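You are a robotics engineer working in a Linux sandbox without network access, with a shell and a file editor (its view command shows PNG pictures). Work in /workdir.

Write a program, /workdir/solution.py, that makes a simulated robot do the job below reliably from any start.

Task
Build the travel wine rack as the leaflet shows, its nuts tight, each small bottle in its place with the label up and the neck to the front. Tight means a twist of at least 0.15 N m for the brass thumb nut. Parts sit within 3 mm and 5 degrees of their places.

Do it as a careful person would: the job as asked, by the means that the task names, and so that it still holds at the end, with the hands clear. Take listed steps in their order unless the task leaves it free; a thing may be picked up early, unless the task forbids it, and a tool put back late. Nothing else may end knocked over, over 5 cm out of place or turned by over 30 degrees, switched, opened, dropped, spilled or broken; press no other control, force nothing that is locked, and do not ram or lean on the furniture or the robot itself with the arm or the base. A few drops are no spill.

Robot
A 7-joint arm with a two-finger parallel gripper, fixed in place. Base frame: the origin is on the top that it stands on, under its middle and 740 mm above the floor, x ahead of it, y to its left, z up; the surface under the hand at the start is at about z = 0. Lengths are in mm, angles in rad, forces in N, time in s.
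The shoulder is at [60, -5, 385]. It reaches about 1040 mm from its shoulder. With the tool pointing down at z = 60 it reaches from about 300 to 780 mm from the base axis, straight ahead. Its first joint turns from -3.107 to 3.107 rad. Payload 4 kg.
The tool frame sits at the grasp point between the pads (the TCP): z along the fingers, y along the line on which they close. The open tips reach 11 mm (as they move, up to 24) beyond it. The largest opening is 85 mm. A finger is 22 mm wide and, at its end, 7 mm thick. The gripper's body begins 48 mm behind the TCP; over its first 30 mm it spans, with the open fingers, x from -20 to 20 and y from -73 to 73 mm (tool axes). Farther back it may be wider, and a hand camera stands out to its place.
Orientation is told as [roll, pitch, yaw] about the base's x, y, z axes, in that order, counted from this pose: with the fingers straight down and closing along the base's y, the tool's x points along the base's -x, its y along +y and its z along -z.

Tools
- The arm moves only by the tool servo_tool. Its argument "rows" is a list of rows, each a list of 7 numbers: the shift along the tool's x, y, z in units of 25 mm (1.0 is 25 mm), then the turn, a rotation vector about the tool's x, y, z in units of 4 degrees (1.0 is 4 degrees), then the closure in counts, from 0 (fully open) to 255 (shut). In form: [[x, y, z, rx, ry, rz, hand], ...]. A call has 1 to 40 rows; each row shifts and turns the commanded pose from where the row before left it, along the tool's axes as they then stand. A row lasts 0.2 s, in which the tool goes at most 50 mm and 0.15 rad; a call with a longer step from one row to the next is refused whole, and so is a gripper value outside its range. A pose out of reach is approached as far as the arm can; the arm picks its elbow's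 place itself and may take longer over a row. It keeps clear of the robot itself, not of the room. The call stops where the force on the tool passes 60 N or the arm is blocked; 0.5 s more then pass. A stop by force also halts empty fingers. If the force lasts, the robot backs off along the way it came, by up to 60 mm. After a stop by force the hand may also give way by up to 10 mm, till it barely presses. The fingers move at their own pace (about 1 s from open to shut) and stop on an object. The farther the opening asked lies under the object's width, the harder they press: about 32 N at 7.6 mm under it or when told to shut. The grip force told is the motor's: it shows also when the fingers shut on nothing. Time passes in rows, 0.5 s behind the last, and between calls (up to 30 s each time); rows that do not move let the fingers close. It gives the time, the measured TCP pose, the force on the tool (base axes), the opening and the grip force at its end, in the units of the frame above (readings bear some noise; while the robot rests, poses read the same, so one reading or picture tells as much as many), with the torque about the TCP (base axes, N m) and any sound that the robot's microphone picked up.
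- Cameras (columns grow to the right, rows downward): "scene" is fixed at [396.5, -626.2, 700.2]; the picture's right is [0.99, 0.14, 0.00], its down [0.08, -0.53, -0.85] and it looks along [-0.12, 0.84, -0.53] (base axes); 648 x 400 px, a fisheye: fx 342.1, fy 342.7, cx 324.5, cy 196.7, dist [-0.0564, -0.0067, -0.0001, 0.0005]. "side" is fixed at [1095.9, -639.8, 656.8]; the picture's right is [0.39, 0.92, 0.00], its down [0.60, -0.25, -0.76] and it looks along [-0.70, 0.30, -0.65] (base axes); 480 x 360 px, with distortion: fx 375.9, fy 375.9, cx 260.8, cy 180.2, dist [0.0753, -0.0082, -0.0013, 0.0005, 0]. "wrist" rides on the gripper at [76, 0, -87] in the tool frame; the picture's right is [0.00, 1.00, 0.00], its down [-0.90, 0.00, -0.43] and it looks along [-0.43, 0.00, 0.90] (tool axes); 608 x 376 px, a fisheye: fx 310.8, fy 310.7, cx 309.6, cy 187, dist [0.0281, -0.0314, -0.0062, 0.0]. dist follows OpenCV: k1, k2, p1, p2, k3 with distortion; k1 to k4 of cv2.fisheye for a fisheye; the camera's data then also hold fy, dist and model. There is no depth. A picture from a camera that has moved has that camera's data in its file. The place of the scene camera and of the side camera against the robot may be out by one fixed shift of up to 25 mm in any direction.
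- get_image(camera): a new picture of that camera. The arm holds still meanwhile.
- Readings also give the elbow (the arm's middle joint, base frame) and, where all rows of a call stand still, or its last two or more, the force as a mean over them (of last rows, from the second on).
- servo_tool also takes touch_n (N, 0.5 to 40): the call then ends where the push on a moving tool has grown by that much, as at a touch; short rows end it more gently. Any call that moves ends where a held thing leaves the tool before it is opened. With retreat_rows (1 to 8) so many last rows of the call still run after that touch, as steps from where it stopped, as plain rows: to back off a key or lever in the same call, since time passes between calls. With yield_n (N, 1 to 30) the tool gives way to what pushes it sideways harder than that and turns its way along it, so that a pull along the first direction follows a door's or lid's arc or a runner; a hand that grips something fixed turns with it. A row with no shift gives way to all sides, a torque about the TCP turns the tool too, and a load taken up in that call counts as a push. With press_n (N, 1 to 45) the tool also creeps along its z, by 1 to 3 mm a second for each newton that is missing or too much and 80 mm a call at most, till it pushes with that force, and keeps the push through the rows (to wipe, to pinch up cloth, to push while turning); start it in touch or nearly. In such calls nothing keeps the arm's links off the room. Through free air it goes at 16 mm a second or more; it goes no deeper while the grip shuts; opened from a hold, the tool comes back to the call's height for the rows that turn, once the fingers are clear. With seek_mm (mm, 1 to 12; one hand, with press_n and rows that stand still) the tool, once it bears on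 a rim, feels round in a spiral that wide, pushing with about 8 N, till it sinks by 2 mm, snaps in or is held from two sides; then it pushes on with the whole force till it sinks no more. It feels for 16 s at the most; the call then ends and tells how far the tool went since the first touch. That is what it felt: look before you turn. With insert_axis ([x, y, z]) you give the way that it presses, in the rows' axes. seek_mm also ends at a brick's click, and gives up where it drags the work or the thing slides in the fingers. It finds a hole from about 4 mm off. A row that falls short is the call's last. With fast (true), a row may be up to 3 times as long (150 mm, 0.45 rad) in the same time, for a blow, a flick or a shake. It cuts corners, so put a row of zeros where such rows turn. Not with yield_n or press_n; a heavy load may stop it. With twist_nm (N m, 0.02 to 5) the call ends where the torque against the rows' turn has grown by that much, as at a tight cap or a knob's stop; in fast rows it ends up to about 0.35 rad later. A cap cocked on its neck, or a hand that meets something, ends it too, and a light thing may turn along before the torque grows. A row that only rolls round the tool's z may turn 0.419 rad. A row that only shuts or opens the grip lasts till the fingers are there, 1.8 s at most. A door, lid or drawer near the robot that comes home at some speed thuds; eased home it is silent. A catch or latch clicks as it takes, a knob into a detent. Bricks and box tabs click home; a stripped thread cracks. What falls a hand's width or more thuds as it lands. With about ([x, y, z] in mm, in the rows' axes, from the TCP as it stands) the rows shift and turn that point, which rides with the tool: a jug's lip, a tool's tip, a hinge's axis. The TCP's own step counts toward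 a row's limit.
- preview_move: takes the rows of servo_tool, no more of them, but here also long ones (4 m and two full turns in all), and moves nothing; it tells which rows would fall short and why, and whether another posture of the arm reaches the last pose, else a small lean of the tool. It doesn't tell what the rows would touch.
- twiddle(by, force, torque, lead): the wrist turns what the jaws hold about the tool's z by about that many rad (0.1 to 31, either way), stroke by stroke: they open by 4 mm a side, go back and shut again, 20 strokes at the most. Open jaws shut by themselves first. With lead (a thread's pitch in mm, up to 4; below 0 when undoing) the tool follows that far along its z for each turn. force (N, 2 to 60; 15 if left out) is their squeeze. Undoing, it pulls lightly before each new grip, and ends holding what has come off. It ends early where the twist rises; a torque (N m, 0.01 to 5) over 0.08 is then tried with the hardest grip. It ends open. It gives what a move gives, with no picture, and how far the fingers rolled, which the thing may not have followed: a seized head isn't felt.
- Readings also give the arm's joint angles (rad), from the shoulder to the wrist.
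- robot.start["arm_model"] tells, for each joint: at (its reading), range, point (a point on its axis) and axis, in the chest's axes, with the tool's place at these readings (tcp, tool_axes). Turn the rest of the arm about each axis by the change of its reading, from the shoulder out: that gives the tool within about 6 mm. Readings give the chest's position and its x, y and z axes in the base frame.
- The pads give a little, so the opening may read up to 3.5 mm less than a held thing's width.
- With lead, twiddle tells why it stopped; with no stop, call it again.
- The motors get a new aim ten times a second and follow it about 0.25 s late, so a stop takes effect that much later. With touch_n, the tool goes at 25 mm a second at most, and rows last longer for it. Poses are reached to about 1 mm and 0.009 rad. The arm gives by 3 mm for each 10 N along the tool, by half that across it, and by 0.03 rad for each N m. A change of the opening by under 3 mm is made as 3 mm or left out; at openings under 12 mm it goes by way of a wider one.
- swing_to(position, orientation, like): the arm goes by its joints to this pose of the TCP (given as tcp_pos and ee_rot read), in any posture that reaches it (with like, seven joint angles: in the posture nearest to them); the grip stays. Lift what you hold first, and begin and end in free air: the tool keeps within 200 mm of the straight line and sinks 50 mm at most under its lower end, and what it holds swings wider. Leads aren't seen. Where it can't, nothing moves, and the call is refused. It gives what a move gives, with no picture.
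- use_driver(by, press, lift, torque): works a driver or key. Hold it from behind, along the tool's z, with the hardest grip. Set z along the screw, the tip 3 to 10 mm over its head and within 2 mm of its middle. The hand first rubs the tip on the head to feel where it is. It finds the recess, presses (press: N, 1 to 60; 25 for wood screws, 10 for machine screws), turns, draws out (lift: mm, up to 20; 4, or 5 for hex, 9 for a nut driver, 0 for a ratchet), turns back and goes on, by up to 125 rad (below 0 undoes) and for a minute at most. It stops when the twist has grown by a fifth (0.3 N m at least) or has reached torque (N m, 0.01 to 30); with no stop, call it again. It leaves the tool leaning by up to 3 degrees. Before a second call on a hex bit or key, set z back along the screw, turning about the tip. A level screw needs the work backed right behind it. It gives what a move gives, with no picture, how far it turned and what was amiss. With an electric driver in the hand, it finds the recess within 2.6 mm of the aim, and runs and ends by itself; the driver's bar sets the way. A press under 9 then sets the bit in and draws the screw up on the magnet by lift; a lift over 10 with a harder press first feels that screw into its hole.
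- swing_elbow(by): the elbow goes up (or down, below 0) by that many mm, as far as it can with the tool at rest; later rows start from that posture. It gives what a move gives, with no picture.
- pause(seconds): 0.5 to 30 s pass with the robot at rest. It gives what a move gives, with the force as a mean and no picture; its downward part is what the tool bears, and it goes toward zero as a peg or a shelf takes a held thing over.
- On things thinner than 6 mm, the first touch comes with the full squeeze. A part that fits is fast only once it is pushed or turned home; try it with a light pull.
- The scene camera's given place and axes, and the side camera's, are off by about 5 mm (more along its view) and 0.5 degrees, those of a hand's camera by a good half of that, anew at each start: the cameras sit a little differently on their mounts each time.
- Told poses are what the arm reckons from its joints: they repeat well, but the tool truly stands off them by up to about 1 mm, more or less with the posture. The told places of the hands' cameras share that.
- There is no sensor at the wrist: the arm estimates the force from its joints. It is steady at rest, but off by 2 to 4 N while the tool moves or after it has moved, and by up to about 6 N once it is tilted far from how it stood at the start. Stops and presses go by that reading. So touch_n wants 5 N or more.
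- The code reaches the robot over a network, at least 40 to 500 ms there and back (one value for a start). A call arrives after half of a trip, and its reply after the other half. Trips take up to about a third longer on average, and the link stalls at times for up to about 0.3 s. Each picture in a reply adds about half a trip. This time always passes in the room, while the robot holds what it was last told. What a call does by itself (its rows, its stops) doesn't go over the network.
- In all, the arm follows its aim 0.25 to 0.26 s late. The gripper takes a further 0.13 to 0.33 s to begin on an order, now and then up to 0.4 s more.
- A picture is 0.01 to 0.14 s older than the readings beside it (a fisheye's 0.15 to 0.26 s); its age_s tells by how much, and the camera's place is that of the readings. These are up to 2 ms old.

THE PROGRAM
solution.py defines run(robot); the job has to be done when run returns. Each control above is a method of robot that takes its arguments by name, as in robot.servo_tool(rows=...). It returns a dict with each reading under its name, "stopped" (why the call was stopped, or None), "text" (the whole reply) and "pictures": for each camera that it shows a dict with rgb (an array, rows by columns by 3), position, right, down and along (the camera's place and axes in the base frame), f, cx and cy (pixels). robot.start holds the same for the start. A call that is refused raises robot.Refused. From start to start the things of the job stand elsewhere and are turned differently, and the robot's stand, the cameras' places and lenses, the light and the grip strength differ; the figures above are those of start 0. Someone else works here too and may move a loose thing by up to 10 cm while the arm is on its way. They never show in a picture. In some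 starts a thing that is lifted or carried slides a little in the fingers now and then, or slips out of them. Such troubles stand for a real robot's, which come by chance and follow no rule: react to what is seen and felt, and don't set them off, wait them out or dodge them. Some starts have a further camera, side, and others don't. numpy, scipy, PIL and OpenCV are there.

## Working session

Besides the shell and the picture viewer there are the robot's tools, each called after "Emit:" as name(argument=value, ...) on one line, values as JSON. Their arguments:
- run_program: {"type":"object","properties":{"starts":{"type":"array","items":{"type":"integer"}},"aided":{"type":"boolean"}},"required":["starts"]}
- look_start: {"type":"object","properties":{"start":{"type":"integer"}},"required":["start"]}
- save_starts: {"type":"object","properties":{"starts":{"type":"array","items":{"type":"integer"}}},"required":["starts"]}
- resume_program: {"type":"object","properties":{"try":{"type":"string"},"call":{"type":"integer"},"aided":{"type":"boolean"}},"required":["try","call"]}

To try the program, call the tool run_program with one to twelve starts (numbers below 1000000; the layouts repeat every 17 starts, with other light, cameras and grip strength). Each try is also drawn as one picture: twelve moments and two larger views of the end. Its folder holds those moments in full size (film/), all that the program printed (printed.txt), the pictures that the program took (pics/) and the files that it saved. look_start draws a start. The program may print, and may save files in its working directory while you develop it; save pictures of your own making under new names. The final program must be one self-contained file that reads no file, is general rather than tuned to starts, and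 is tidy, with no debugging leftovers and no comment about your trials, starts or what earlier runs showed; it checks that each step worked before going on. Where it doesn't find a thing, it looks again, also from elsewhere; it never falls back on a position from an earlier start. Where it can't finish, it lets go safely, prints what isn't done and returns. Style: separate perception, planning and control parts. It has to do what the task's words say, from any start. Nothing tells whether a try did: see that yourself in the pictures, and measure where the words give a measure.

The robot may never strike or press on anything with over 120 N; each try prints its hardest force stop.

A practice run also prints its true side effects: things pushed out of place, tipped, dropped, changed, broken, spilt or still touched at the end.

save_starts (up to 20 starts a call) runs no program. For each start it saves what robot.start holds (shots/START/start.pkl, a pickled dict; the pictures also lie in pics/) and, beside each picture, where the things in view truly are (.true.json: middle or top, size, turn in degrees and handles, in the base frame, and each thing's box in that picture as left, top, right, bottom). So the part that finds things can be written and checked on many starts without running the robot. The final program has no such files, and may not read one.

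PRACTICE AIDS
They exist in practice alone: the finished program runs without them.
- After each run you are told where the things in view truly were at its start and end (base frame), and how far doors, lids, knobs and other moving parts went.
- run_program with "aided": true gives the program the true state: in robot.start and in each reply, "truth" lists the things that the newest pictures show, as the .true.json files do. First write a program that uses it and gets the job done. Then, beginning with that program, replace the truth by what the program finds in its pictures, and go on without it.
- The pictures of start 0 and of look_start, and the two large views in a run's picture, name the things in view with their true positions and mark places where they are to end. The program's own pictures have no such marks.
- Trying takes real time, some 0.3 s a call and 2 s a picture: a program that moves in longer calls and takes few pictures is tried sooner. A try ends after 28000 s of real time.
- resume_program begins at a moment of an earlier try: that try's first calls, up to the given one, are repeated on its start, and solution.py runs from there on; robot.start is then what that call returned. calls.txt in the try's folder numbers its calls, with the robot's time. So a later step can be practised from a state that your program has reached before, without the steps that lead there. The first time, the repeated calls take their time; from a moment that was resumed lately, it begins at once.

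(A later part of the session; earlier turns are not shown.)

Emit:
run_program(starts=[226,227,228,229,230,231,232,233,234,235,236,237])

```text
start 226: the program ran to its end; ended at 2394 s after 959 calls; force stops 0; side effects: none; picture: runs/031_start226/film.png
truly, at the start (base frame, mm): marble rack base middle [456.0, -217.0, 68.0], turned -28.0 degrees; small green-labelled bottle middle [26.0, -287.0, 30.0], turned 180.0 degrees; small red-labelled bottle middle [100.0, -284.0, 30.0], turned 0.0 degrees; small blue-labelled bottle middle [174.0, -288.0, 30.0], turned 180.0 degrees; walnut rail middle [127.0, -423.0, 20.0], turned 0.0 degrees; brass spacer middle [241.0, -217.0, 31.0], turned 0.0 degrees; walnut rail middle [127.0, -477.0, 20.0], turned 0.0 degrees; brass spacer middle [240.0, -267.0, 31.0], turned 0.0 degrees; small white-labelled bottle middle [883.0, -270.0, 30.0], turned 0.0 degrees; small purple-labelled bottle middle [809.0, -274.0, 30.0], turned 180.0 degrees; small yellow-labelled bottle middle [735.0, -270.0, 30.0], turned 0.0 degrees; walnut rail middle [781.0, -409.0, 20.0], turned 0.0 degrees; brass spacer middle [669.0, -202.0, 31.0], turned 0.0 degrees; walnut rail middle [781.0, -463.0, 20.0], turned 0.0 degrees; brass spacer middle [669.0, -252.0, 31.0], turned 0.0 degrees; brass thumb nut middle [240.0, -317.0, 16.0], turned 0.0 degrees
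truly, at the end (base frame, mm): marble rack base middle [456.0, -216.0, 68.0], turned -28.0 degrees; small green-labelled bottle middle [439.0, -250.0, 141.0], turned 152.0 degrees; small red-labelled bottle middle [379.0, -216.0, 59.0], turned 152.0 degrees; small blue-labelled bottle middle [498.0, -282.0, 59.0], turned 152.0 degrees; walnut rail middle [437.0, -252.0, 31.0], turned -28.0 degrees; brass spacer middle [579.0, -237.0, 72.0], turned 31.0 degrees; walnut rail middle [475.0, -181.0, 31.0], turned -28.0 degrees; brass spacer middle [541.0, -307.0, 72.0], turned 17.0 degrees; small white-labelled bottle middle [439.0, -248.0, 59.0], turned 152.0 degrees; small purple-labelled bottle middle [499.0, -281.0, 141.0], turned 152.0 degrees; small yellow-labelled bottle middle [379.0, -218.0, 141.0], turned 152.0 degrees; walnut rail middle [475.0, -181.0, 113.0], turned -28.0 degrees; brass spacer middle [334.0, -196.0, 72.0], turned -24.0 degrees; walnut rail middle [438.0, -251.0, 113.0], turned -28.0 degrees; brass spacer middle [372.0, -125.0, 72.0], turned 11.0 degrees; brass thumb nut middle [579.0, -237.0, 139.0], turned -58.0 degrees
The rack is built.

start 227: the program ran to its end; ended at 1063 s after 527 calls; force stops 0; side effects: none; picture: runs/031_start227/film.png
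truly, at the start (base frame, mm): marble rack base middle [382.0, -220.0, 68.0], turned -75.0 degrees; small green-labelled bottle middle [-19.0, -265.0, 30.0], turned 173.0 degrees; small red-labelled bottle middle [55.0, -270.0, 30.0], turned -7.0 degrees; small blue-labelled bottle middle [128.0, -283.0, 30.0], turned 173.0 degrees; walnut rail middle [66.0, -412.0, 20.0], turned -7.0 degrees; brass spacer middle [203.0, -220.0, 31.0], turned -7.0 degrees; walnut rail middle [59.0, -465.0, 20.0], turned -7.0 degrees; brass spacer middle [196.0, -270.0, 31.0], turned -7.0 degrees; small white-labelled bottle middle [833.0, -270.0, 30.0], turned 0.0 degrees; small purple-labelled bottle middle [759.0, -274.0, 30.0], turned 180.0 degrees; small yellow-labelled bottle middle [685.0, -270.0, 30.0], turned 0.0 degrees; walnut rail middle [731.0, -409.0, 20.0], turned 0.0 degrees; brass spacer middle [619.0, -202.0, 31.0], turned 0.0 degrees; walnut rail middle [731.0, -463.0, 20.0], turned 0.0 degrees; brass spacer middle [619.0, -252.0, 31.0], turned 0.0 degrees; brass thumb nut middle [190.0, -320.0, 16.0], turned -7.0 degrees
truly, at the end (base frame, mm): marble rack base middle [382.0, -220.0, 68.0], turned -75.0 degrees; small green-labelled bottle middle [-19.0, -265.0, 30.0], turned 173.0 degrees; small red-labelled bottle middle [329.0, -163.0, 59.0], turned 106.0 degrees; small blue-labelled bottle middle [364.0, -295.0, 59.0], turned 106.0 degrees; walnut rail middle [344.0, -230.0, 31.0], turned -75.0 degrees; brass spacer middle [452.0, -323.0, 72.0], turned 20.0 degrees; walnut rail middle [421.0, -208.0, 31.0], turned -75.0 degrees; brass spacer middle [375.0, -344.0, 72.0], turned 9.0 degrees; small white-labelled bottle middle [347.0, -229.0, 59.0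], turned 106.0 degrees; small purple-labelled bottle middle [56.0, -270.0, 30.0], turned -7.0 degrees; small yellow-labelled bottle middle [685.0, -270.0, 30.0], turned 0.0 degrees; walnut rail middle [421.0, -209.0, 113.0], turned 105.0 degrees; brass spacer middle [312.0, -116.0, 72.0], turned -37.0 degrees; walnut rail middle [721.0, -441.0, 17.0], turned -1.0 degrees; brass spacer middle [390.0, -96.0, 72.0], turned -38.0 degrees; brass thumb nut middle [190.0, -320.0, 16.0], turned -7.0 degrees
Trying again: stopped in row 6: the held thing left the tool; the commanded pose is now the measured one.
Trying again: no rail can be brought to its place.
Trying again: no rail can be brought to its place.
Trying again: no rail can be brought to its place.
Trying again: no rail can be brought to its place.
Trying again: no rail can be brought to its place.
Trying again: no rail can be brought to its place.
Stopped: no rail can be brought to its place. Not done: two upper rails, four nuts, the upper bottles.

start 228: the program ran to its end; ended at 1438 s after 630 calls; force stops 0; side effects: none; picture: runs/031_start228/film.png
truly, at the start (base frame, mm): marble rack base middle [470.0, -250.0, 68.0], turned 52.0 degrees; small green-labelled bottle middle [48.0, -286.0, 30.0], turned -179.0 degrees; small red-labelled bottle middle [122.0, -281.0, 30.0], turned 1.0 degrees; small blue-labelled bottle middle [196.0, -284.0, 30.0], turned -179.0 degrees; walnut rail middle [152.0, -419.0, 20.0], turned 1.0 degrees; brass spacer middle [261.0, -211.0, 31.0], turned 1.0 degrees; walnut rail middle [153.0, -473.0, 20.0], turned 1.0 degrees; brass spacer middle [261.0, -261.0, 31.0], turned 1.0 degrees; small white-labelled bottle middle [883.0, -270.0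, 30.0], turned 0.0 degrees; small purple-labelled bottle middle [809.0, -274.0, 30.0], turned 180.0 degrees; small yellow-labelled bottle middle [735.0, -270.0, 30.0], turned 0.0 degrees; walnut rail middle [781.0, -409.0, 20.0], turned 0.0 degrees; brass spacer middle [669.0, -202.0, 31.0], turned 0.0 degrees; walnut rail middle [781.0, -463.0, 20.0], turned 0.0 degrees; brass spacer middle [669.0, -252.0, 31.0], turned 0.0 degrees; brass thumb nut middle [262.0, -311.0, 16.0], turned 1.0 degrees
truly, at the end (base frame, mm): marble rack base middle [470.0, -250.0, 68.0], turned 52.0 degrees; small green-labelled bottle middle [48.0, -286.0, 30.0], turned -179.0 degrees; small red-labelled bottle middle [458.0, -327.0, 59.0], turned -128.0 degrees; small blue-labelled bottle middle [542.0, -221.0, 59.0], turned -129.0 degrees; walnut rail middle [501.0, -275.0, 31.0], turned 52.0 degrees; brass spacer middle [512.0, -132.0, 72.0], turned 83.0 degrees; walnut rail middle [439.0, -226.0, 31.0], turned 52.0 degrees; brass spacer middle [575.0, -182.0, 72.0], turned 88.0 degrees; small white-labelled bottle middle [500.0, -274.0, 59.0], turned -129.0 degrees; small purple-labelled bottle middle [195.0, -276.0, 30.0], turned 1.0 degrees; small yellow-labelled bottle middle [122.0, -282.0, 30.0], turned 1.0 degrees; walnut rail middle [438.0, -226.0, 113.0], turned -128.0 degrees; brass spacer middle [429.0, -367.0, 72.0], turned -16.0 degrees; walnut rail middle [783.0, -459.0, 13.0], turned 1.0 degrees; brass spacer middle [366.0, -318.0, 72.0], turned -16.0 degrees; brass thumb nut middle [262.0, -311.0, 16.0], turned 1.0 degrees
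Trying again: a part is not in its place.
Trying again: stopped in row 4: the held thing left the tool; the commanded pose is now the measured one.
Trying again: no rail can be brought to its place.
Trying again: no rail can be brought to its place.
Trying again: no rail can be brought to its place.
Trying again: no rail can be brought to its place.
Trying again: no rail can be brought to its place.
Trying again: no rail can be brought to its place.
Stopped: no rail can be brought to its place. Not done: two upper rails, four nuts, the upper bottles.

start 229: the program ran to its end; ended at 2371 s after 1137 calls; force stops 0; side effects: none; picture: runs/031_start229/film.png
truly, at the start (base frame, mm): marble rack base middle [365.0, -177.0, 68.0], turned -20.0 degrees; small green-labelled bottle middle [-81.0, -284.0, 30.0], turned -174.0 degrees; small red-labelled bottle middle [-7.0, -272.0, 30.0], turned 6.0 degrees; small blue-labelled bottle middle [67.0, -268.0, 30.0], turned -174.0 degrees; walnut rail middle [36.0, -420.0, 20.0], turned 3.0 degrees; brass spacer middle [124.0, -189.0, 31.0], turned 6.0 degrees; walnut rail middle [42.0, -461.0, 20.0], turned 6.0 degrees; brass spacer middle [130.0, -238.0, 31.0], turned 6.0 degrees; small white-labelled bottle middle [783.0, -270.0, 30.0], turned 0.0 degrees; small purple-labelled bottle middle [709.0, -274.0, 30.0], turned -180.0 degrees; small yellow-labelled bottle middle [635.0, -270.0, 30.0], turned 0.0 degrees; walnut rail middle [681.0, -409.0, 20.0], turned 0.0 degrees; brass spacer middle [569.0, -202.0, 31.0], turned 0.0 degrees; walnut rail middle [681.0, -463.0, 20.0], turned 0.0 degrees; brass spacer middle [569.0, -252.0, 31.0], turned 0.0 degrees; brass thumb nut middle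 [135.0, -288.0, 16.0], turned 6.0 degrees
truly, at the end (base frame, mm): marble rack base middle [364.0, -181.0, 68.0], turned -21.0 degrees; small green-labelled bottle middle [-81.0, -284.0, 30.0], turned -174.0 degrees; small red-labelled bottle middle [288.0, -190.0, 59.0], turned 159.0 degrees; small blue-labelled bottle middle [415.0, -238.0, 59.0], turned 159.0 degrees; walnut rail middle [350.0, -219.0, 31.0], turned 159.0 degrees; brass spacer middle [489.0, -187.0, 72.0], turned 42.0 degrees; walnut rail middle [379.0, -143.0, 31.0], turned 159.0 degrees; brass spacer middle [460.0, -261.0, 72.0], turned 41.0 degrees; small white-labelled bottle middle [352.0, -213.0, 59.0], turned 159.0 degrees; small purple-labelled bottle middle [709.0, -274.0, 30.0], turned 180.0 degrees; small yellow-labelled bottle middle [635.0, -270.0, 30.0], turned 0.0 degrees; walnut rail middle [379.0, -143.0, 113.0], turned 159.0 degrees; brass spacer middle [269.0, -100.0, 72.0], turned -13.0 degrees; walnut rail middle [350.0, -218.0, 113.0], turned 159.0 degrees; brass spacer middle [241.0, -175.0, 72.0], turned -15.0 degrees; brass thumb nut middle [460.0, -261.0, 139.0], turned 120.0 degrees
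Trying again: the nut is not where it was.
Trying again: the nut is not where it was.
Trying again: no nut can be brought to its place.
Trying again: no nut can be brought to its place.
Trying again: no nut can be brought to its place.
Trying again: no nut can be brought to its place.
Trying again: no nut can be brought to its place.
Stopped: no nut can be brought to its place. Not done: four nuts, the upper bottles.

start 230: the program ran to its end; ended at 2130 s after 843 calls; force stops 0; side effects: none; picture: runs/031_start230/film.png
truly, at the start (base frame, mm): marble rack base middle [387.0, -255.0, 68.0], turned 64.0 degrees; small green-labelled bottle middle [-62.0, -279.0, 30.0], turned 178.0 degrees; small red-labelled bottle middle [13.0, -278.0, 30.0], turned -2.0 degrees; small blue-labelled bottle middle [86.0, -285.0, 30.0], turned 178.0 degrees; walnut rail middle [35.0, -418.0, 20.0], turned -2.0 degrees; brass spacer middle [155.0, -216.0, 31.0], turned -2.0 degrees; walnut rail middle [33.0, -472.0, 20.0], turned -2.0 degrees; brass spacer middle [153.0, -266.0, 31.0], turned -2.0 degrees; small white-labelled bottle middle [783.0, -270.0, 30.0], turned 0.0 degrees; small purple-labelled bottle middle [709.0, -274.0, 30.0], turned 180.0 degrees; small yellow-labelled bottle middle [635.0, -270.0, 30.0], turned 0.0 degrees; walnut rail middle [681.0, -409.0, 20.0], turned 0.0 degrees; brass spacer middle [569.0, -202.0, 31.0], turned 0.0 degrees; walnut rail middle [681.0, -463.0, 20.0], turned 0.0 degrees; brass spacer middle [569.0, -252.0, 31.0], turned 0.0 degrees; brass thumb nut middle [151.0, -316.0, 16.0], turned -2.0 degrees
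truly, at the end (base frame, mm): marble rack base middle [387.0, -255.0, 68.0], turned 64.0 degrees; small green-labelled bottle middle [421.0, -271.0, 141.0], turned -117.0 degrees; small red-labelled bottle middle [391.0, -332.0, 59.0], turned -116.0 degrees; small blue-labelled bottle middle [451.0, -211.0, 59.0], turned -116.0 degrees; walnut rail middle [423.0, -273.0, 31.0], turned 64.0 degrees; brass spacer middle [403.0, -131.0, 72.0], turned 39.0 degrees; walnut rail middle [351.0, -237.0, 31.0], turned 64.0 degrees; brass spacer middle [475.0, -167.0, 72.0], turned 42.0 degrees; small white-labelled bottle middle [421.0, -272.0, 59.0], turned -117.0 degrees; small purple-labelled bottle middle [450.0, -210.0, 141.0], turned -117.0 degrees; small yellow-labelled bottle middle [390.0, -332.0, 141.0], turned -116.0 degrees; walnut rail middle [351.0, -236.0, 113.0], turned 63.0 degrees; brass spacer middle [298.0, -342.0, 72.0], turned -81.0 degrees; walnut rail middle [423.0, -272.0, 113.0], turned 64.0 degrees; brass spacer middle [369.0, -379.0, 72.0], turned -78.0 degrees; brass thumb nut middle [403.0, -131.0, 139.0], turned 35.0 degrees
The rack is built.

start 231: the program ran to its end; ended at 2620 s after 1396 calls; force stops 0; side effects: none; picture: runs/031_start231/film.png
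truly, at the start (base frame, mm): marble rack base middle [322.0, -213.0, 68.0], turned -46.0 degrees; small green-labelled bottle middle [-113.0, -281.0, 30.0], turned -175.0 degrees; small red-labelled bottle middle [-39.0, -271.0, 30.0], turned 5.0 degrees; small blue-labelled bottle middle [35.0, -269.0, 30.0], turned -175.0 degrees; walnut rail middle [0.0, -407.0, 20.0], turned 5.0 degrees; brass spacer middle [95.0, -192.0, 31.0], turned 5.0 degrees; walnut rail middle [4.0, -461.0, 20.0], turned 5.0 degrees; brass spacer middle [99.0, -242.0, 31.0], turned 5.0 degrees; small white-labelled bottle middle [733.0, -270.0, 30.0], turned 0.0 degrees; small purple-labelled bottle middle [659.0, -274.0, 30.0], turned 180.0 degrees; small yellow-labelled bottle middle [585.0, -270.0, 30.0], turned 0.0 degrees; walnut rail middle [631.0, -409.0, 20.0], turned 0.0 degrees; brass spacer middle [519.0, -202.0, 31.0], turned 0.0 degrees; walnut rail middle [631.0, -463.0, 20.0], turned 0.0 degrees; brass spacer middle [519.0, -252.0, 31.0], turned 0.0 degrees; brass thumb nut middle [103.0, -291.0, 16.0], turned 5.0 degrees
truly, at the end (base frame, mm): marble rack base middle [322.0, -213.0, 68.0], turned -46.0 degrees; small green-labelled bottle middle [296.0, -238.0, 141.0], turned 134.0 degrees; small red-labelled bottle middle [248.0, -190.0, 59.0], turned 134.0 degrees; small blue-labelled bottle middle [342.0, -288.0, 59.0], turned 134.0 degrees; walnut rail middle [351.0, -185.0, 113.0], turned 134.0 degrees; brass spacer middle [432.0, -270.0, 72.0], turned 35.0 degrees; walnut rail middle [293.0, -240.0, 31.0], turned 134.0 degrees; brass spacer middle [375.0, -325.0, 72.0], turned 5.0 degrees; small white-labelled bottle middle [294.0, -239.0, 59.0], turned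 134.0 degrees; small purple-labelled bottle middle [342.0, -287.0, 141.0], turned 134.0 degrees; small yellow-labelled bottle middle [248.0, -189.0, 141.0], turned 134.0 degrees; walnut rail middle [351.0, -185.0, 31.0], turned -46.0 degrees; brass spacer middle [269.0, -100.0, 72.0], turned -9.0 degrees; walnut rail middle [293.0, -240.0, 113.0], turned 134.0 degrees; brass spacer middle [212.0, -155.0, 72.0], turned -24.0 degrees; brass thumb nut middle [433.0, -270.0, 139.0], turned -44.0 degrees
The rack is built.

start 232: the program ran to its end; ended at 2747 s after 1119 calls; force stops 0; side effects: none; picture: runs/031_start232/film.png
truly, at the start (base frame, mm): marble rack base middle [312.0, -248.0, 68.0], turned -46.0 degrees; small green-labelled bottle middle [-101.0, -274.0, 30.0], turned 180.0 degrees; small red-labelled bottle middle [-27.0, -270.0, 30.0], turned 0.0 degrees; small blue-labelled bottle middle [47.0, -274.0, 30.0], turned 180.0 degrees; walnut rail middle [1.0, -409.0, 20.0], turned 0.0 degrees; brass spacer middle [113.0, -202.0, 31.0], turned 0.0 degrees; walnut rail middle [1.0, -463.0, 20.0], turned 0.0 degrees; brass spacer middle [113.0, -252.0, 31.0], turned 0.0 degrees; small white-labelled bottle middle [733.0, -270.0, 30.0], turned 0.0 degrees; small purple-labelled bottle middle [659.0, -274.0, 30.0], turned 180.0 degrees; small yellow-labelled bottle middle [585.0, -270.0, 30.0], turned 0.0 degrees; walnut rail middle [631.0, -409.0, 20.0], turned 0.0 degrees; brass spacer middle [519.0, -202.0, 31.0], turned 0.0 degrees; walnut rail middle [631.0, -463.0, 20.0], turned 0.0 degrees; brass spacer middle [519.0, -252.0, 31.0], turned 0.0 degrees; brass thumb nut middle [113.0, -302.0, 16.0], turned 0.0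 degrees
truly, at the end (base frame, mm): marble rack base middle [312.0, -249.0, 68.0], turned -46.0 degrees; small green-labelled bottle middle [285.0, -274.0, 141.0], turned 133.0 degrees; small red-labelled bottle middle [238.0, -225.0, 59.0], turned 134.0 degrees; small blue-labelled bottle middle [332.0, -324.0, 59.0], turned 134.0 degrees; walnut rail middle [342.0, -221.0, 113.0], turned 134.0 degrees; brass spacer middle [423.0, -307.0, 72.0], turned 37.0 degrees; walnut rail middle [284.0, -276.0, 31.0], turned 134.0 degrees; brass spacer middle [365.0, -362.0, 72.0], turned 8.0 degrees; small white-labelled bottle middle [286.0, -274.0, 59.0], turned 134.0 degrees; small purple-labelled bottle middle [332.0, -324.0, 141.0], turned 133.0 degrees; small yellow-labelled bottle middle [239.0, -224.0, 141.0], turned 133.0 degrees; walnut rail middle [342.0, -220.0, 31.0], turned -46.0 degrees; brass spacer middle [261.0, -135.0, 72.0], turned -5.0 degrees; walnut rail middle [284.0, -276.0, 113.0], turned 134.0 degrees; brass spacer middle [202.0, -191.0, 72.0], turned -34.0 degrees; brass thumb nut middle [423.0, -306.0, 139.0], turned 98.0 degrees
The rack is built.

start 233: the program ran to its end; ended at 2569 s after 1034 calls; force stops 0; side effects: none; picture: runs/031_start233/film.png
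truly, at the start (base frame, mm): marble rack base middle [416.0, -272.0, 68.0], turned 99.0 degrees; small green-labelled bottle middle [-1.0, -274.0, 30.0], turned 180.0 degrees; small red-labelled bottle middle [73.0, -270.0, 30.0], turned 0.0 degrees; small blue-labelled bottle middle [147.0, -274.0, 30.0], turned 180.0 degrees; walnut rail middle [101.0, -409.0, 20.0], turned 0.0 degrees; brass spacer middle [213.0, -202.0, 31.0], turned 0.0 degrees; walnut rail middle [101.0, -463.0, 20.0], turned 0.0 degrees; brass spacer middle [213.0, -252.0, 31.0], turned 0.0 degrees; small white-labelled bottle middle [833.0, -270.0, 30.0], turned 0.0 degrees; small purple-labelled bottle middle [759.0, -274.0, 30.0], turned -180.0 degrees; small yellow-labelled bottle middle [685.0, -270.0, 30.0], turned 0.0 degrees; walnut rail middle [731.0, -409.0, 20.0], turned 0.0 degrees; brass spacer middle [619.0, -202.0, 31.0], turned 0.0 degrees; walnut rail middle [731.0, -463.0, 20.0], turned 0.0 degrees; brass spacer middle [619.0, -252.0, 31.0], turned 0.0 degrees; brass thumb nut middle [213.0, -302.0, 16.0], turned 0.0 degrees
truly, at the end (base frame, mm): marble rack base middle [416.0, -272.0, 68.0], turned 100.0 degrees; small green-labelled bottle middle [452.0, -266.0, 141.0], turned -80.0 degrees; small red-labelled bottle middle [464.0, -333.0, 59.0], turned -81.0 degrees; small blue-labelled bottle middle [441.0, -200.0, 59.0], turned -81.0 degrees; walnut rail middle [455.0, -266.0, 31.0], turned -80.0 degrees; brass spacer middle [356.0, -163.0, 72.0], turned 2.0 degrees; walnut rail middle [375.0, -279.0, 31.0], turned -80.0 degrees; brass spacer middle [435.0, -150.0, 72.0], turned 3.0 degrees; small white-labelled bottle middle [452.0, -267.0, 59.0], turned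 -81.0 degrees; small purple-labelled bottle middle [440.0, -199.0, 141.0], turned -80.0 degrees; small yellow-labelled bottle middle [464.0, -333.0, 141.0], turned -80.0 degrees; walnut rail middle [376.0, -279.0, 113.0], turned 100.0 degrees; brass spacer middle [474.0, -383.0, 72.0], turned -42.0 degrees; walnut rail middle [454.0, -265.0, 113.0], turned 100.0 degrees; brass spacer middle [396.0, -395.0, 72.0], turned -43.0 degrees; brass thumb nut middle [356.0, -163.0, 139.0], turned -62.0 degrees
Trying again: a part is not in its place.
Trying again: stopped in row 4: the held thing left the tool; the commanded pose is now the measured one.
Trying again: stopped in row 4: the held thing left the tool; the commanded pose is now the measured one.
The rack is built.

start 234: the program ran to its end; ended at 2455 s after 944 calls; force stops 0; side effects: none; picture: runs/031_start234/film.png
truly, at the start (base frame, mm): marble rack base middle [376.0, -167.0, 68.0], turned 83.0 degrees; small green-labelled bottle middle [-2.0, -242.0, 30.0], turned -177.0 degrees; small red-labelled bottle middle [72.0, -234.0, 30.0], turned 3.0 degrees; small blue-labelled bottle middle [146.0, -234.0, 30.0], turned -177.0 degrees; walnut rail middle [107.0, -371.0, 20.0], turned 3.0 degrees; brass spacer middle [208.0, -159.0, 31.0], turned 3.0 degrees; walnut rail middle [110.0, -425.0, 20.0], turned 3.0 degrees; brass spacer middle [211.0, -209.0, 31.0], turned 3.0 degrees; small white-labelled bottle middle [833.0, -220.0, 30.0], turned 0.0 degrees; small purple-labelled bottle middle [759.0, -224.0, 30.0], turned 180.0 degrees; small yellow-labelled bottle middle [685.0, -220.0, 30.0], turned 0.0 degrees; walnut rail middle [731.0, -359.0, 20.0], turned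 0.0 degrees; brass spacer middle [619.0, -152.0, 31.0], turned 0.0 degrees; walnut rail middle [731.0, -413.0, 20.0], turned 0.0 degrees; brass spacer middle [619.0, -202.0, 31.0], turned 0.0 degrees; brass thumb nut middle [213.0, -259.0, 16.0], turned 3.0 degrees
truly, at the end (base frame, mm): marble rack base middle [374.0, -167.0, 68.0], turned 82.0 degrees; small green-labelled bottle middle [417.0, -173.0, 141.0], turned -98.0 degrees; small red-labelled bottle middle [401.0, -239.0, 59.0], turned -98.0 degrees; small blue-labelled bottle middle [421.0, -105.0, 59.0], turned -98.0 degrees; walnut rail middle [413.0, -173.0, 31.0], turned -98.0 degrees; brass spacer middle [351.0, -45.0, 72.0], turned 40.0 degrees; walnut rail middle [334.0, -161.0, 31.0], turned -98.0 degrees; brass spacer middle [430.0, -56.0, 72.0], turned 60.0 degrees; small white-labelled bottle middle [411.0, -172.0, 59.0], turned -98.0 degrees; small purple-labelled bottle middle [420.0, -105.0, 141.0], turned -98.0 degrees; small yellow-labelled bottle middle [402.0, -239.0, 141.0], turned -98.0 degrees; walnut rail middle [334.0, -161.0, 113.0], turned 82.0 degrees; brass spacer middle [396.0, -289.0, 72.0], turned -62.0 degrees; walnut rail middle [413.0, -172.0, 113.0], turned 82.0 degrees; brass spacer middle [317.0, -278.0, 72.0], turned -60.0 degrees; brass thumb nut middle [350.0, -45.0, 139.0], turned 41.0 degrees
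Trying again: the nut is not where it was.
The rack is built.

start 235: the program ran to its end; ended at 2380 s after 950 calls; force stops 0; side effects: none; picture: runs/031_start235/film.png
truly, at the start (base frame, mm): marble rack base middle [452.0, -214.0, 68.0], turned -74.0 degrees; small green-labelled bottle middle [27.0, -258.0, 30.0], turned 172.0 degrees; small red-labelled bottle middle [100.0, -265.0, 30.0], turned -8.0 degrees; small blue-labelled bottle middle [173.0, -279.0, 30.0], turned 172.0 degrees; walnut rail middle [108.0, -406.0, 20.0], turned -8.0 degrees; brass spacer middle [249.0, -218.0, 31.0], turned -8.0 degrees; walnut rail middle [100.0, -460.0, 20.0], turned -8.0 degrees; brass spacer middle [242.0, -267.0, 31.0], turned -8.0 degrees; small white-labelled bottle middle [883.0, -270.0, 30.0], turned 0.0 degrees; small purple-labelled bottle middle [809.0, -274.0, 30.0], turned -180.0 degrees; small yellow-labelled bottle middle [735.0, -270.0, 30.0], turned 0.0 degrees; walnut rail middle [781.0, -409.0, 20.0], turned 0.0 degrees; brass spacer middle [669.0, -202.0, 31.0], turned 0.0 degrees; walnut rail middle [781.0, -463.0, 20.0], turned 0.0 degrees; brass spacer middle [669.0, -252.0, 31.0], turned 0.0 degrees; brass thumb nut middle [234.0, -317.0, 16.0], turned -8.0 degrees
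truly, at the end (base frame, mm): marble rack base middle [452.0, -214.0, 68.0], turned -74.0 degrees; small green-labelled bottle middle [416.0, -224.0, 141.0], turned 106.0 degrees; small red-labelled bottle middle [397.0, -159.0, 59.0], turned 106.0 degrees; small blue-labelled bottle middle [435.0, -289.0, 59.0], turned 106.0 degrees; walnut rail middle [414.0, -224.0, 31.0], turned -74.0 degrees; brass spacer middle [523.0, -317.0, 72.0], turned -23.0 degrees; walnut rail middle [490.0, -203.0, 31.0], turned -74.0 degrees; brass spacer middle [447.0, -338.0, 72.0], turned -6.0 degrees; small white-labelled bottle middle [417.0, -223.0, 59.0], turned 106.0 degrees; small purple-labelled bottle middle [435.0, -289.0, 141.0], turned 106.0 degrees; small yellow-labelled bottle middle [398.0, -158.0, 141.0], turned 106.0 degrees; walnut rail middle [491.0, -203.0, 113.0], turned 106.0 degrees; brass spacer middle [382.0, -111.0, 72.0], turned -35.0 degrees; walnut rail middle [413.0, -224.0, 113.0], turned 106.0 degrees; brass spacer middle [459.0, -89.0, 72.0], turned -37.0 degrees; brass thumb nut middle [446.0, -338.0, 139.0], turned -76.0 degrees
Trying again: the nut is not where it was.
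The rack is built.

start 236: the program ran to its end; ended at 2505 s after 966 calls; force stops 0; side effects: none; picture: runs/031_start236/film.png
truly, at the start (base frame, mm): marble rack base middle [459.0, -245.0, 68.0], turned -146.0 degrees; small green-labelled bottle middle [16.0, -277.0, 30.0], turned -178.0 degrees; small red-labelled bottle middle [90.0, -271.0, 30.0], turned 2.0 degrees; small blue-labelled bottle middle [164.0, -272.0, 30.0], turned -178.0 degrees; walnut rail middle [123.0, -409.0, 20.0], turned 2.0 degrees; brass spacer middle [228.0, -198.0, 31.0], turned 2.0 degrees; walnut rail middle [124.0, -463.0, 20.0], turned 2.0 degrees; brass spacer middle [229.0, -248.0, 31.0], turned 2.0 degrees; small white-labelled bottle middle [883.0, -270.0, 30.0], turned 0.0 degrees; small purple-labelled bottle middle [809.0, -274.0, 30.0], turned 180.0 degrees; small yellow-labelled bottle middle [735.0, -270.0, 30.0], turned 0.0 degrees; walnut rail middle [781.0, -409.0, 20.0], turned 0.0 degrees; brass spacer middle [669.0, -202.0, 31.0], turned 0.0 degrees; walnut rail middle [781.0, -463.0, 20.0], turned 0.0 degrees; brass spacer middle [669.0, -252.0, 31.0], turned 0.0 degrees; brass thumb nut middle [231.0, -298.0, 16.0], turned 2.0 degrees
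truly, at the end (base frame, mm): marble rack base middle [459.0, -245.0, 68.0], turned -146.0 degrees; small green-labelled bottle middle [438.0, -214.0, 141.0], turned 34.0 degrees; small red-labelled bottle middle [495.0, -177.0, 59.0], turned 34.0 degrees; small blue-labelled bottle middle [383.0, -253.0, 59.0], turned 34.0 degrees; walnut rail middle [437.0, -213.0, 31.0], turned 34.0 degrees; brass spacer middle [385.0, -345.0, 72.0], turned -8.0 degrees; walnut rail middle [482.0, -279.0, 31.0], turned 34.0 degrees; brass spacer middle [340.0, -279.0, 72.0], turned 11.0 degrees; small white-labelled bottle middle [439.0, -215.0, 59.0], turned 34.0 degrees; small purple-labelled bottle middle [383.0, -254.0, 141.0], turned 34.0 degrees; small yellow-labelled bottle middle [495.0, -177.0, 141.0], turned 34.0 degrees; walnut rail middle [481.0, -279.0, 113.0], turned -146.0 degrees; brass spacer middle [534.0, -146.0, 72.0], turned 43.0 degrees; walnut rail middle [437.0, -212.0, 113.0], turned 34.0 degrees; brass spacer middle [580.0, -212.0, 72.0], turned 41.0 degrees; brass thumb nut middle [384.0, -345.0, 139.0], turned 51.0 degrees
The rack is built.

start 237: the program ran to its end; ended at 2620 s after 1061 calls; force stops 0; side effects: none; picture: runs/031_start237/film.png
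truly, at the start (base frame, mm): marble rack base middle [405.0, -237.0, 68.0], turned -75.0 degrees; small green-labelled bottle middle [-5.0, -293.0, 30.0], turned -177.0 degrees; small red-labelled bottle middle [69.0, -285.0, 30.0], turned 3.0 degrees; small blue-labelled bottle middle [143.0, -285.0, 30.0], turned -177.0 degrees; walnut rail middle [104.0, -422.0, 20.0], turned 3.0 degrees; brass spacer middle [205.0, -210.0, 31.0], turned 3.0 degrees; walnut rail middle [107.0, -476.0, 20.0], turned 3.0 degrees; brass spacer middle [208.0, -260.0, 31.0], turned 3.0 degrees; small white-labelled bottle middle [833.0, -270.0, 30.0], turned 0.0 degrees; small purple-labelled bottle middle [759.0, -274.0, 30.0], turned 180.0 degrees; small yellow-labelled bottle middle [685.0, -270.0, 30.0], turned 0.0 degrees; walnut rail middle [731.0, -409.0, 20.0], turned 0.0 degrees; brass spacer middle [619.0, -202.0, 31.0], turned 0.0 degrees; walnut rail middle [731.0, -463.0, 20.0], turned 0.0 degrees; brass spacer middle [619.0, -252.0, 31.0], turned 0.0 degrees; brass thumb nut middle [210.0, -310.0, 16.0], turned 3.0 degrees
truly, at the end (base frame, mm): marble rack base middle [406.0, -237.0, 68.0], turned -75.0 degrees; small green-labelled bottle middle [370.0, -247.0, 141.0], turned 105.0 degrees; small red-labelled bottle middle [353.0, -181.0, 59.0], turned 105.0 degrees; small blue-labelled bottle middle [388.0, -312.0, 59.0], turned 105.0 degrees; walnut rail middle [368.0, -247.0, 113.0], turned -75.0 degrees; brass spacer middle [476.0, -340.0, 72.0], turned 7.0 degrees; walnut rail middle [445.0, -226.0, 113.0], turned -75.0 degrees; brass spacer middle [398.0, -360.0, 72.0], turned 7.0 degrees; small white-labelled bottle middle [370.0, -246.0, 59.0],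 turned 105.0 degrees; small purple-labelled bottle middle [389.0, -312.0, 141.0], turned 105.0 degrees; small yellow-labelled bottle middle [353.0, -180.0, 141.0], turned 105.0 degrees; walnut rail middle [444.0, -226.0, 31.0], turned 105.0 degrees; brass spacer middle [337.0, -133.0, 72.0], turned -38.0 degrees; walnut rail middle [367.0, -247.0, 31.0], turned 105.0 degrees; brass spacer middle [414.0, -112.0, 72.0], turned -39.0 degrees; brass thumb nut middle [475.0, -340.0, 139.0], turned -111.0 degrees
Trying again: the rail is not where it was.
Trying again: a part is not in its place.
The rack is built.
```

```bash
cd /workdir; ls; wc -l src/*.py; cat b.sh; ls dev
```

```text
__pycache__
b.sh
dev
mont.py
pics
pr.sh
runs
shots
solution.py
src
start0
v
   181 src/a_head.py
    75 src/b_cam.py
   228 src/c_shapes.py
   132 src/d_fit.py
   183 src/f_find.py
   168 src/g_scene.py
    77 src/m_plan.py
   397 src/n_grasp.py
   128 src/p_arm.py
   136 src/q_survey.py
   361 src/r_handle.py
   125 src/s_job.py
  2191 total
#!/bin/bash
cd /workdir; cat src/[a-z]_*.py "$@" > solution.py; python3 -m py_compile solution.py
after.py
ba.py
camt.py
crop.py
ctx.sh
dbg.py
drops.py
dv.py
e1.py
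e14.py
e15.py
e16.py
e17.py
e18.py
e19.py
e2.py
e20.py
e21.py
e22.py
e23.py
e24.py
e3.py
e4.py
e5.py
e6.py
e7.py
e8.py
e9.py
ed.py
ev.sh
f1.py
f2.py
f3.py
h1.py
h10.py
h2.py
h3.py
h4.py
h5.py
h6.py
h7.py
h8.py
h9.py
lg.sh
lib0.py
lib1.py
perch.py
plan.py
plan2.py
plan3.py
r1.py
r2.py
resume
s1.py
s10.py
s11.py
s12.py
s13.py
s14.py
s15.py
s16.py
s17.py
s18.py
s2.py
s3.py
s4.py
s5.py
s6.py
s7.py
s8.py
s9.py
slide.py
t1.py
t2.py
t3.py
tab.py
tw.py
```

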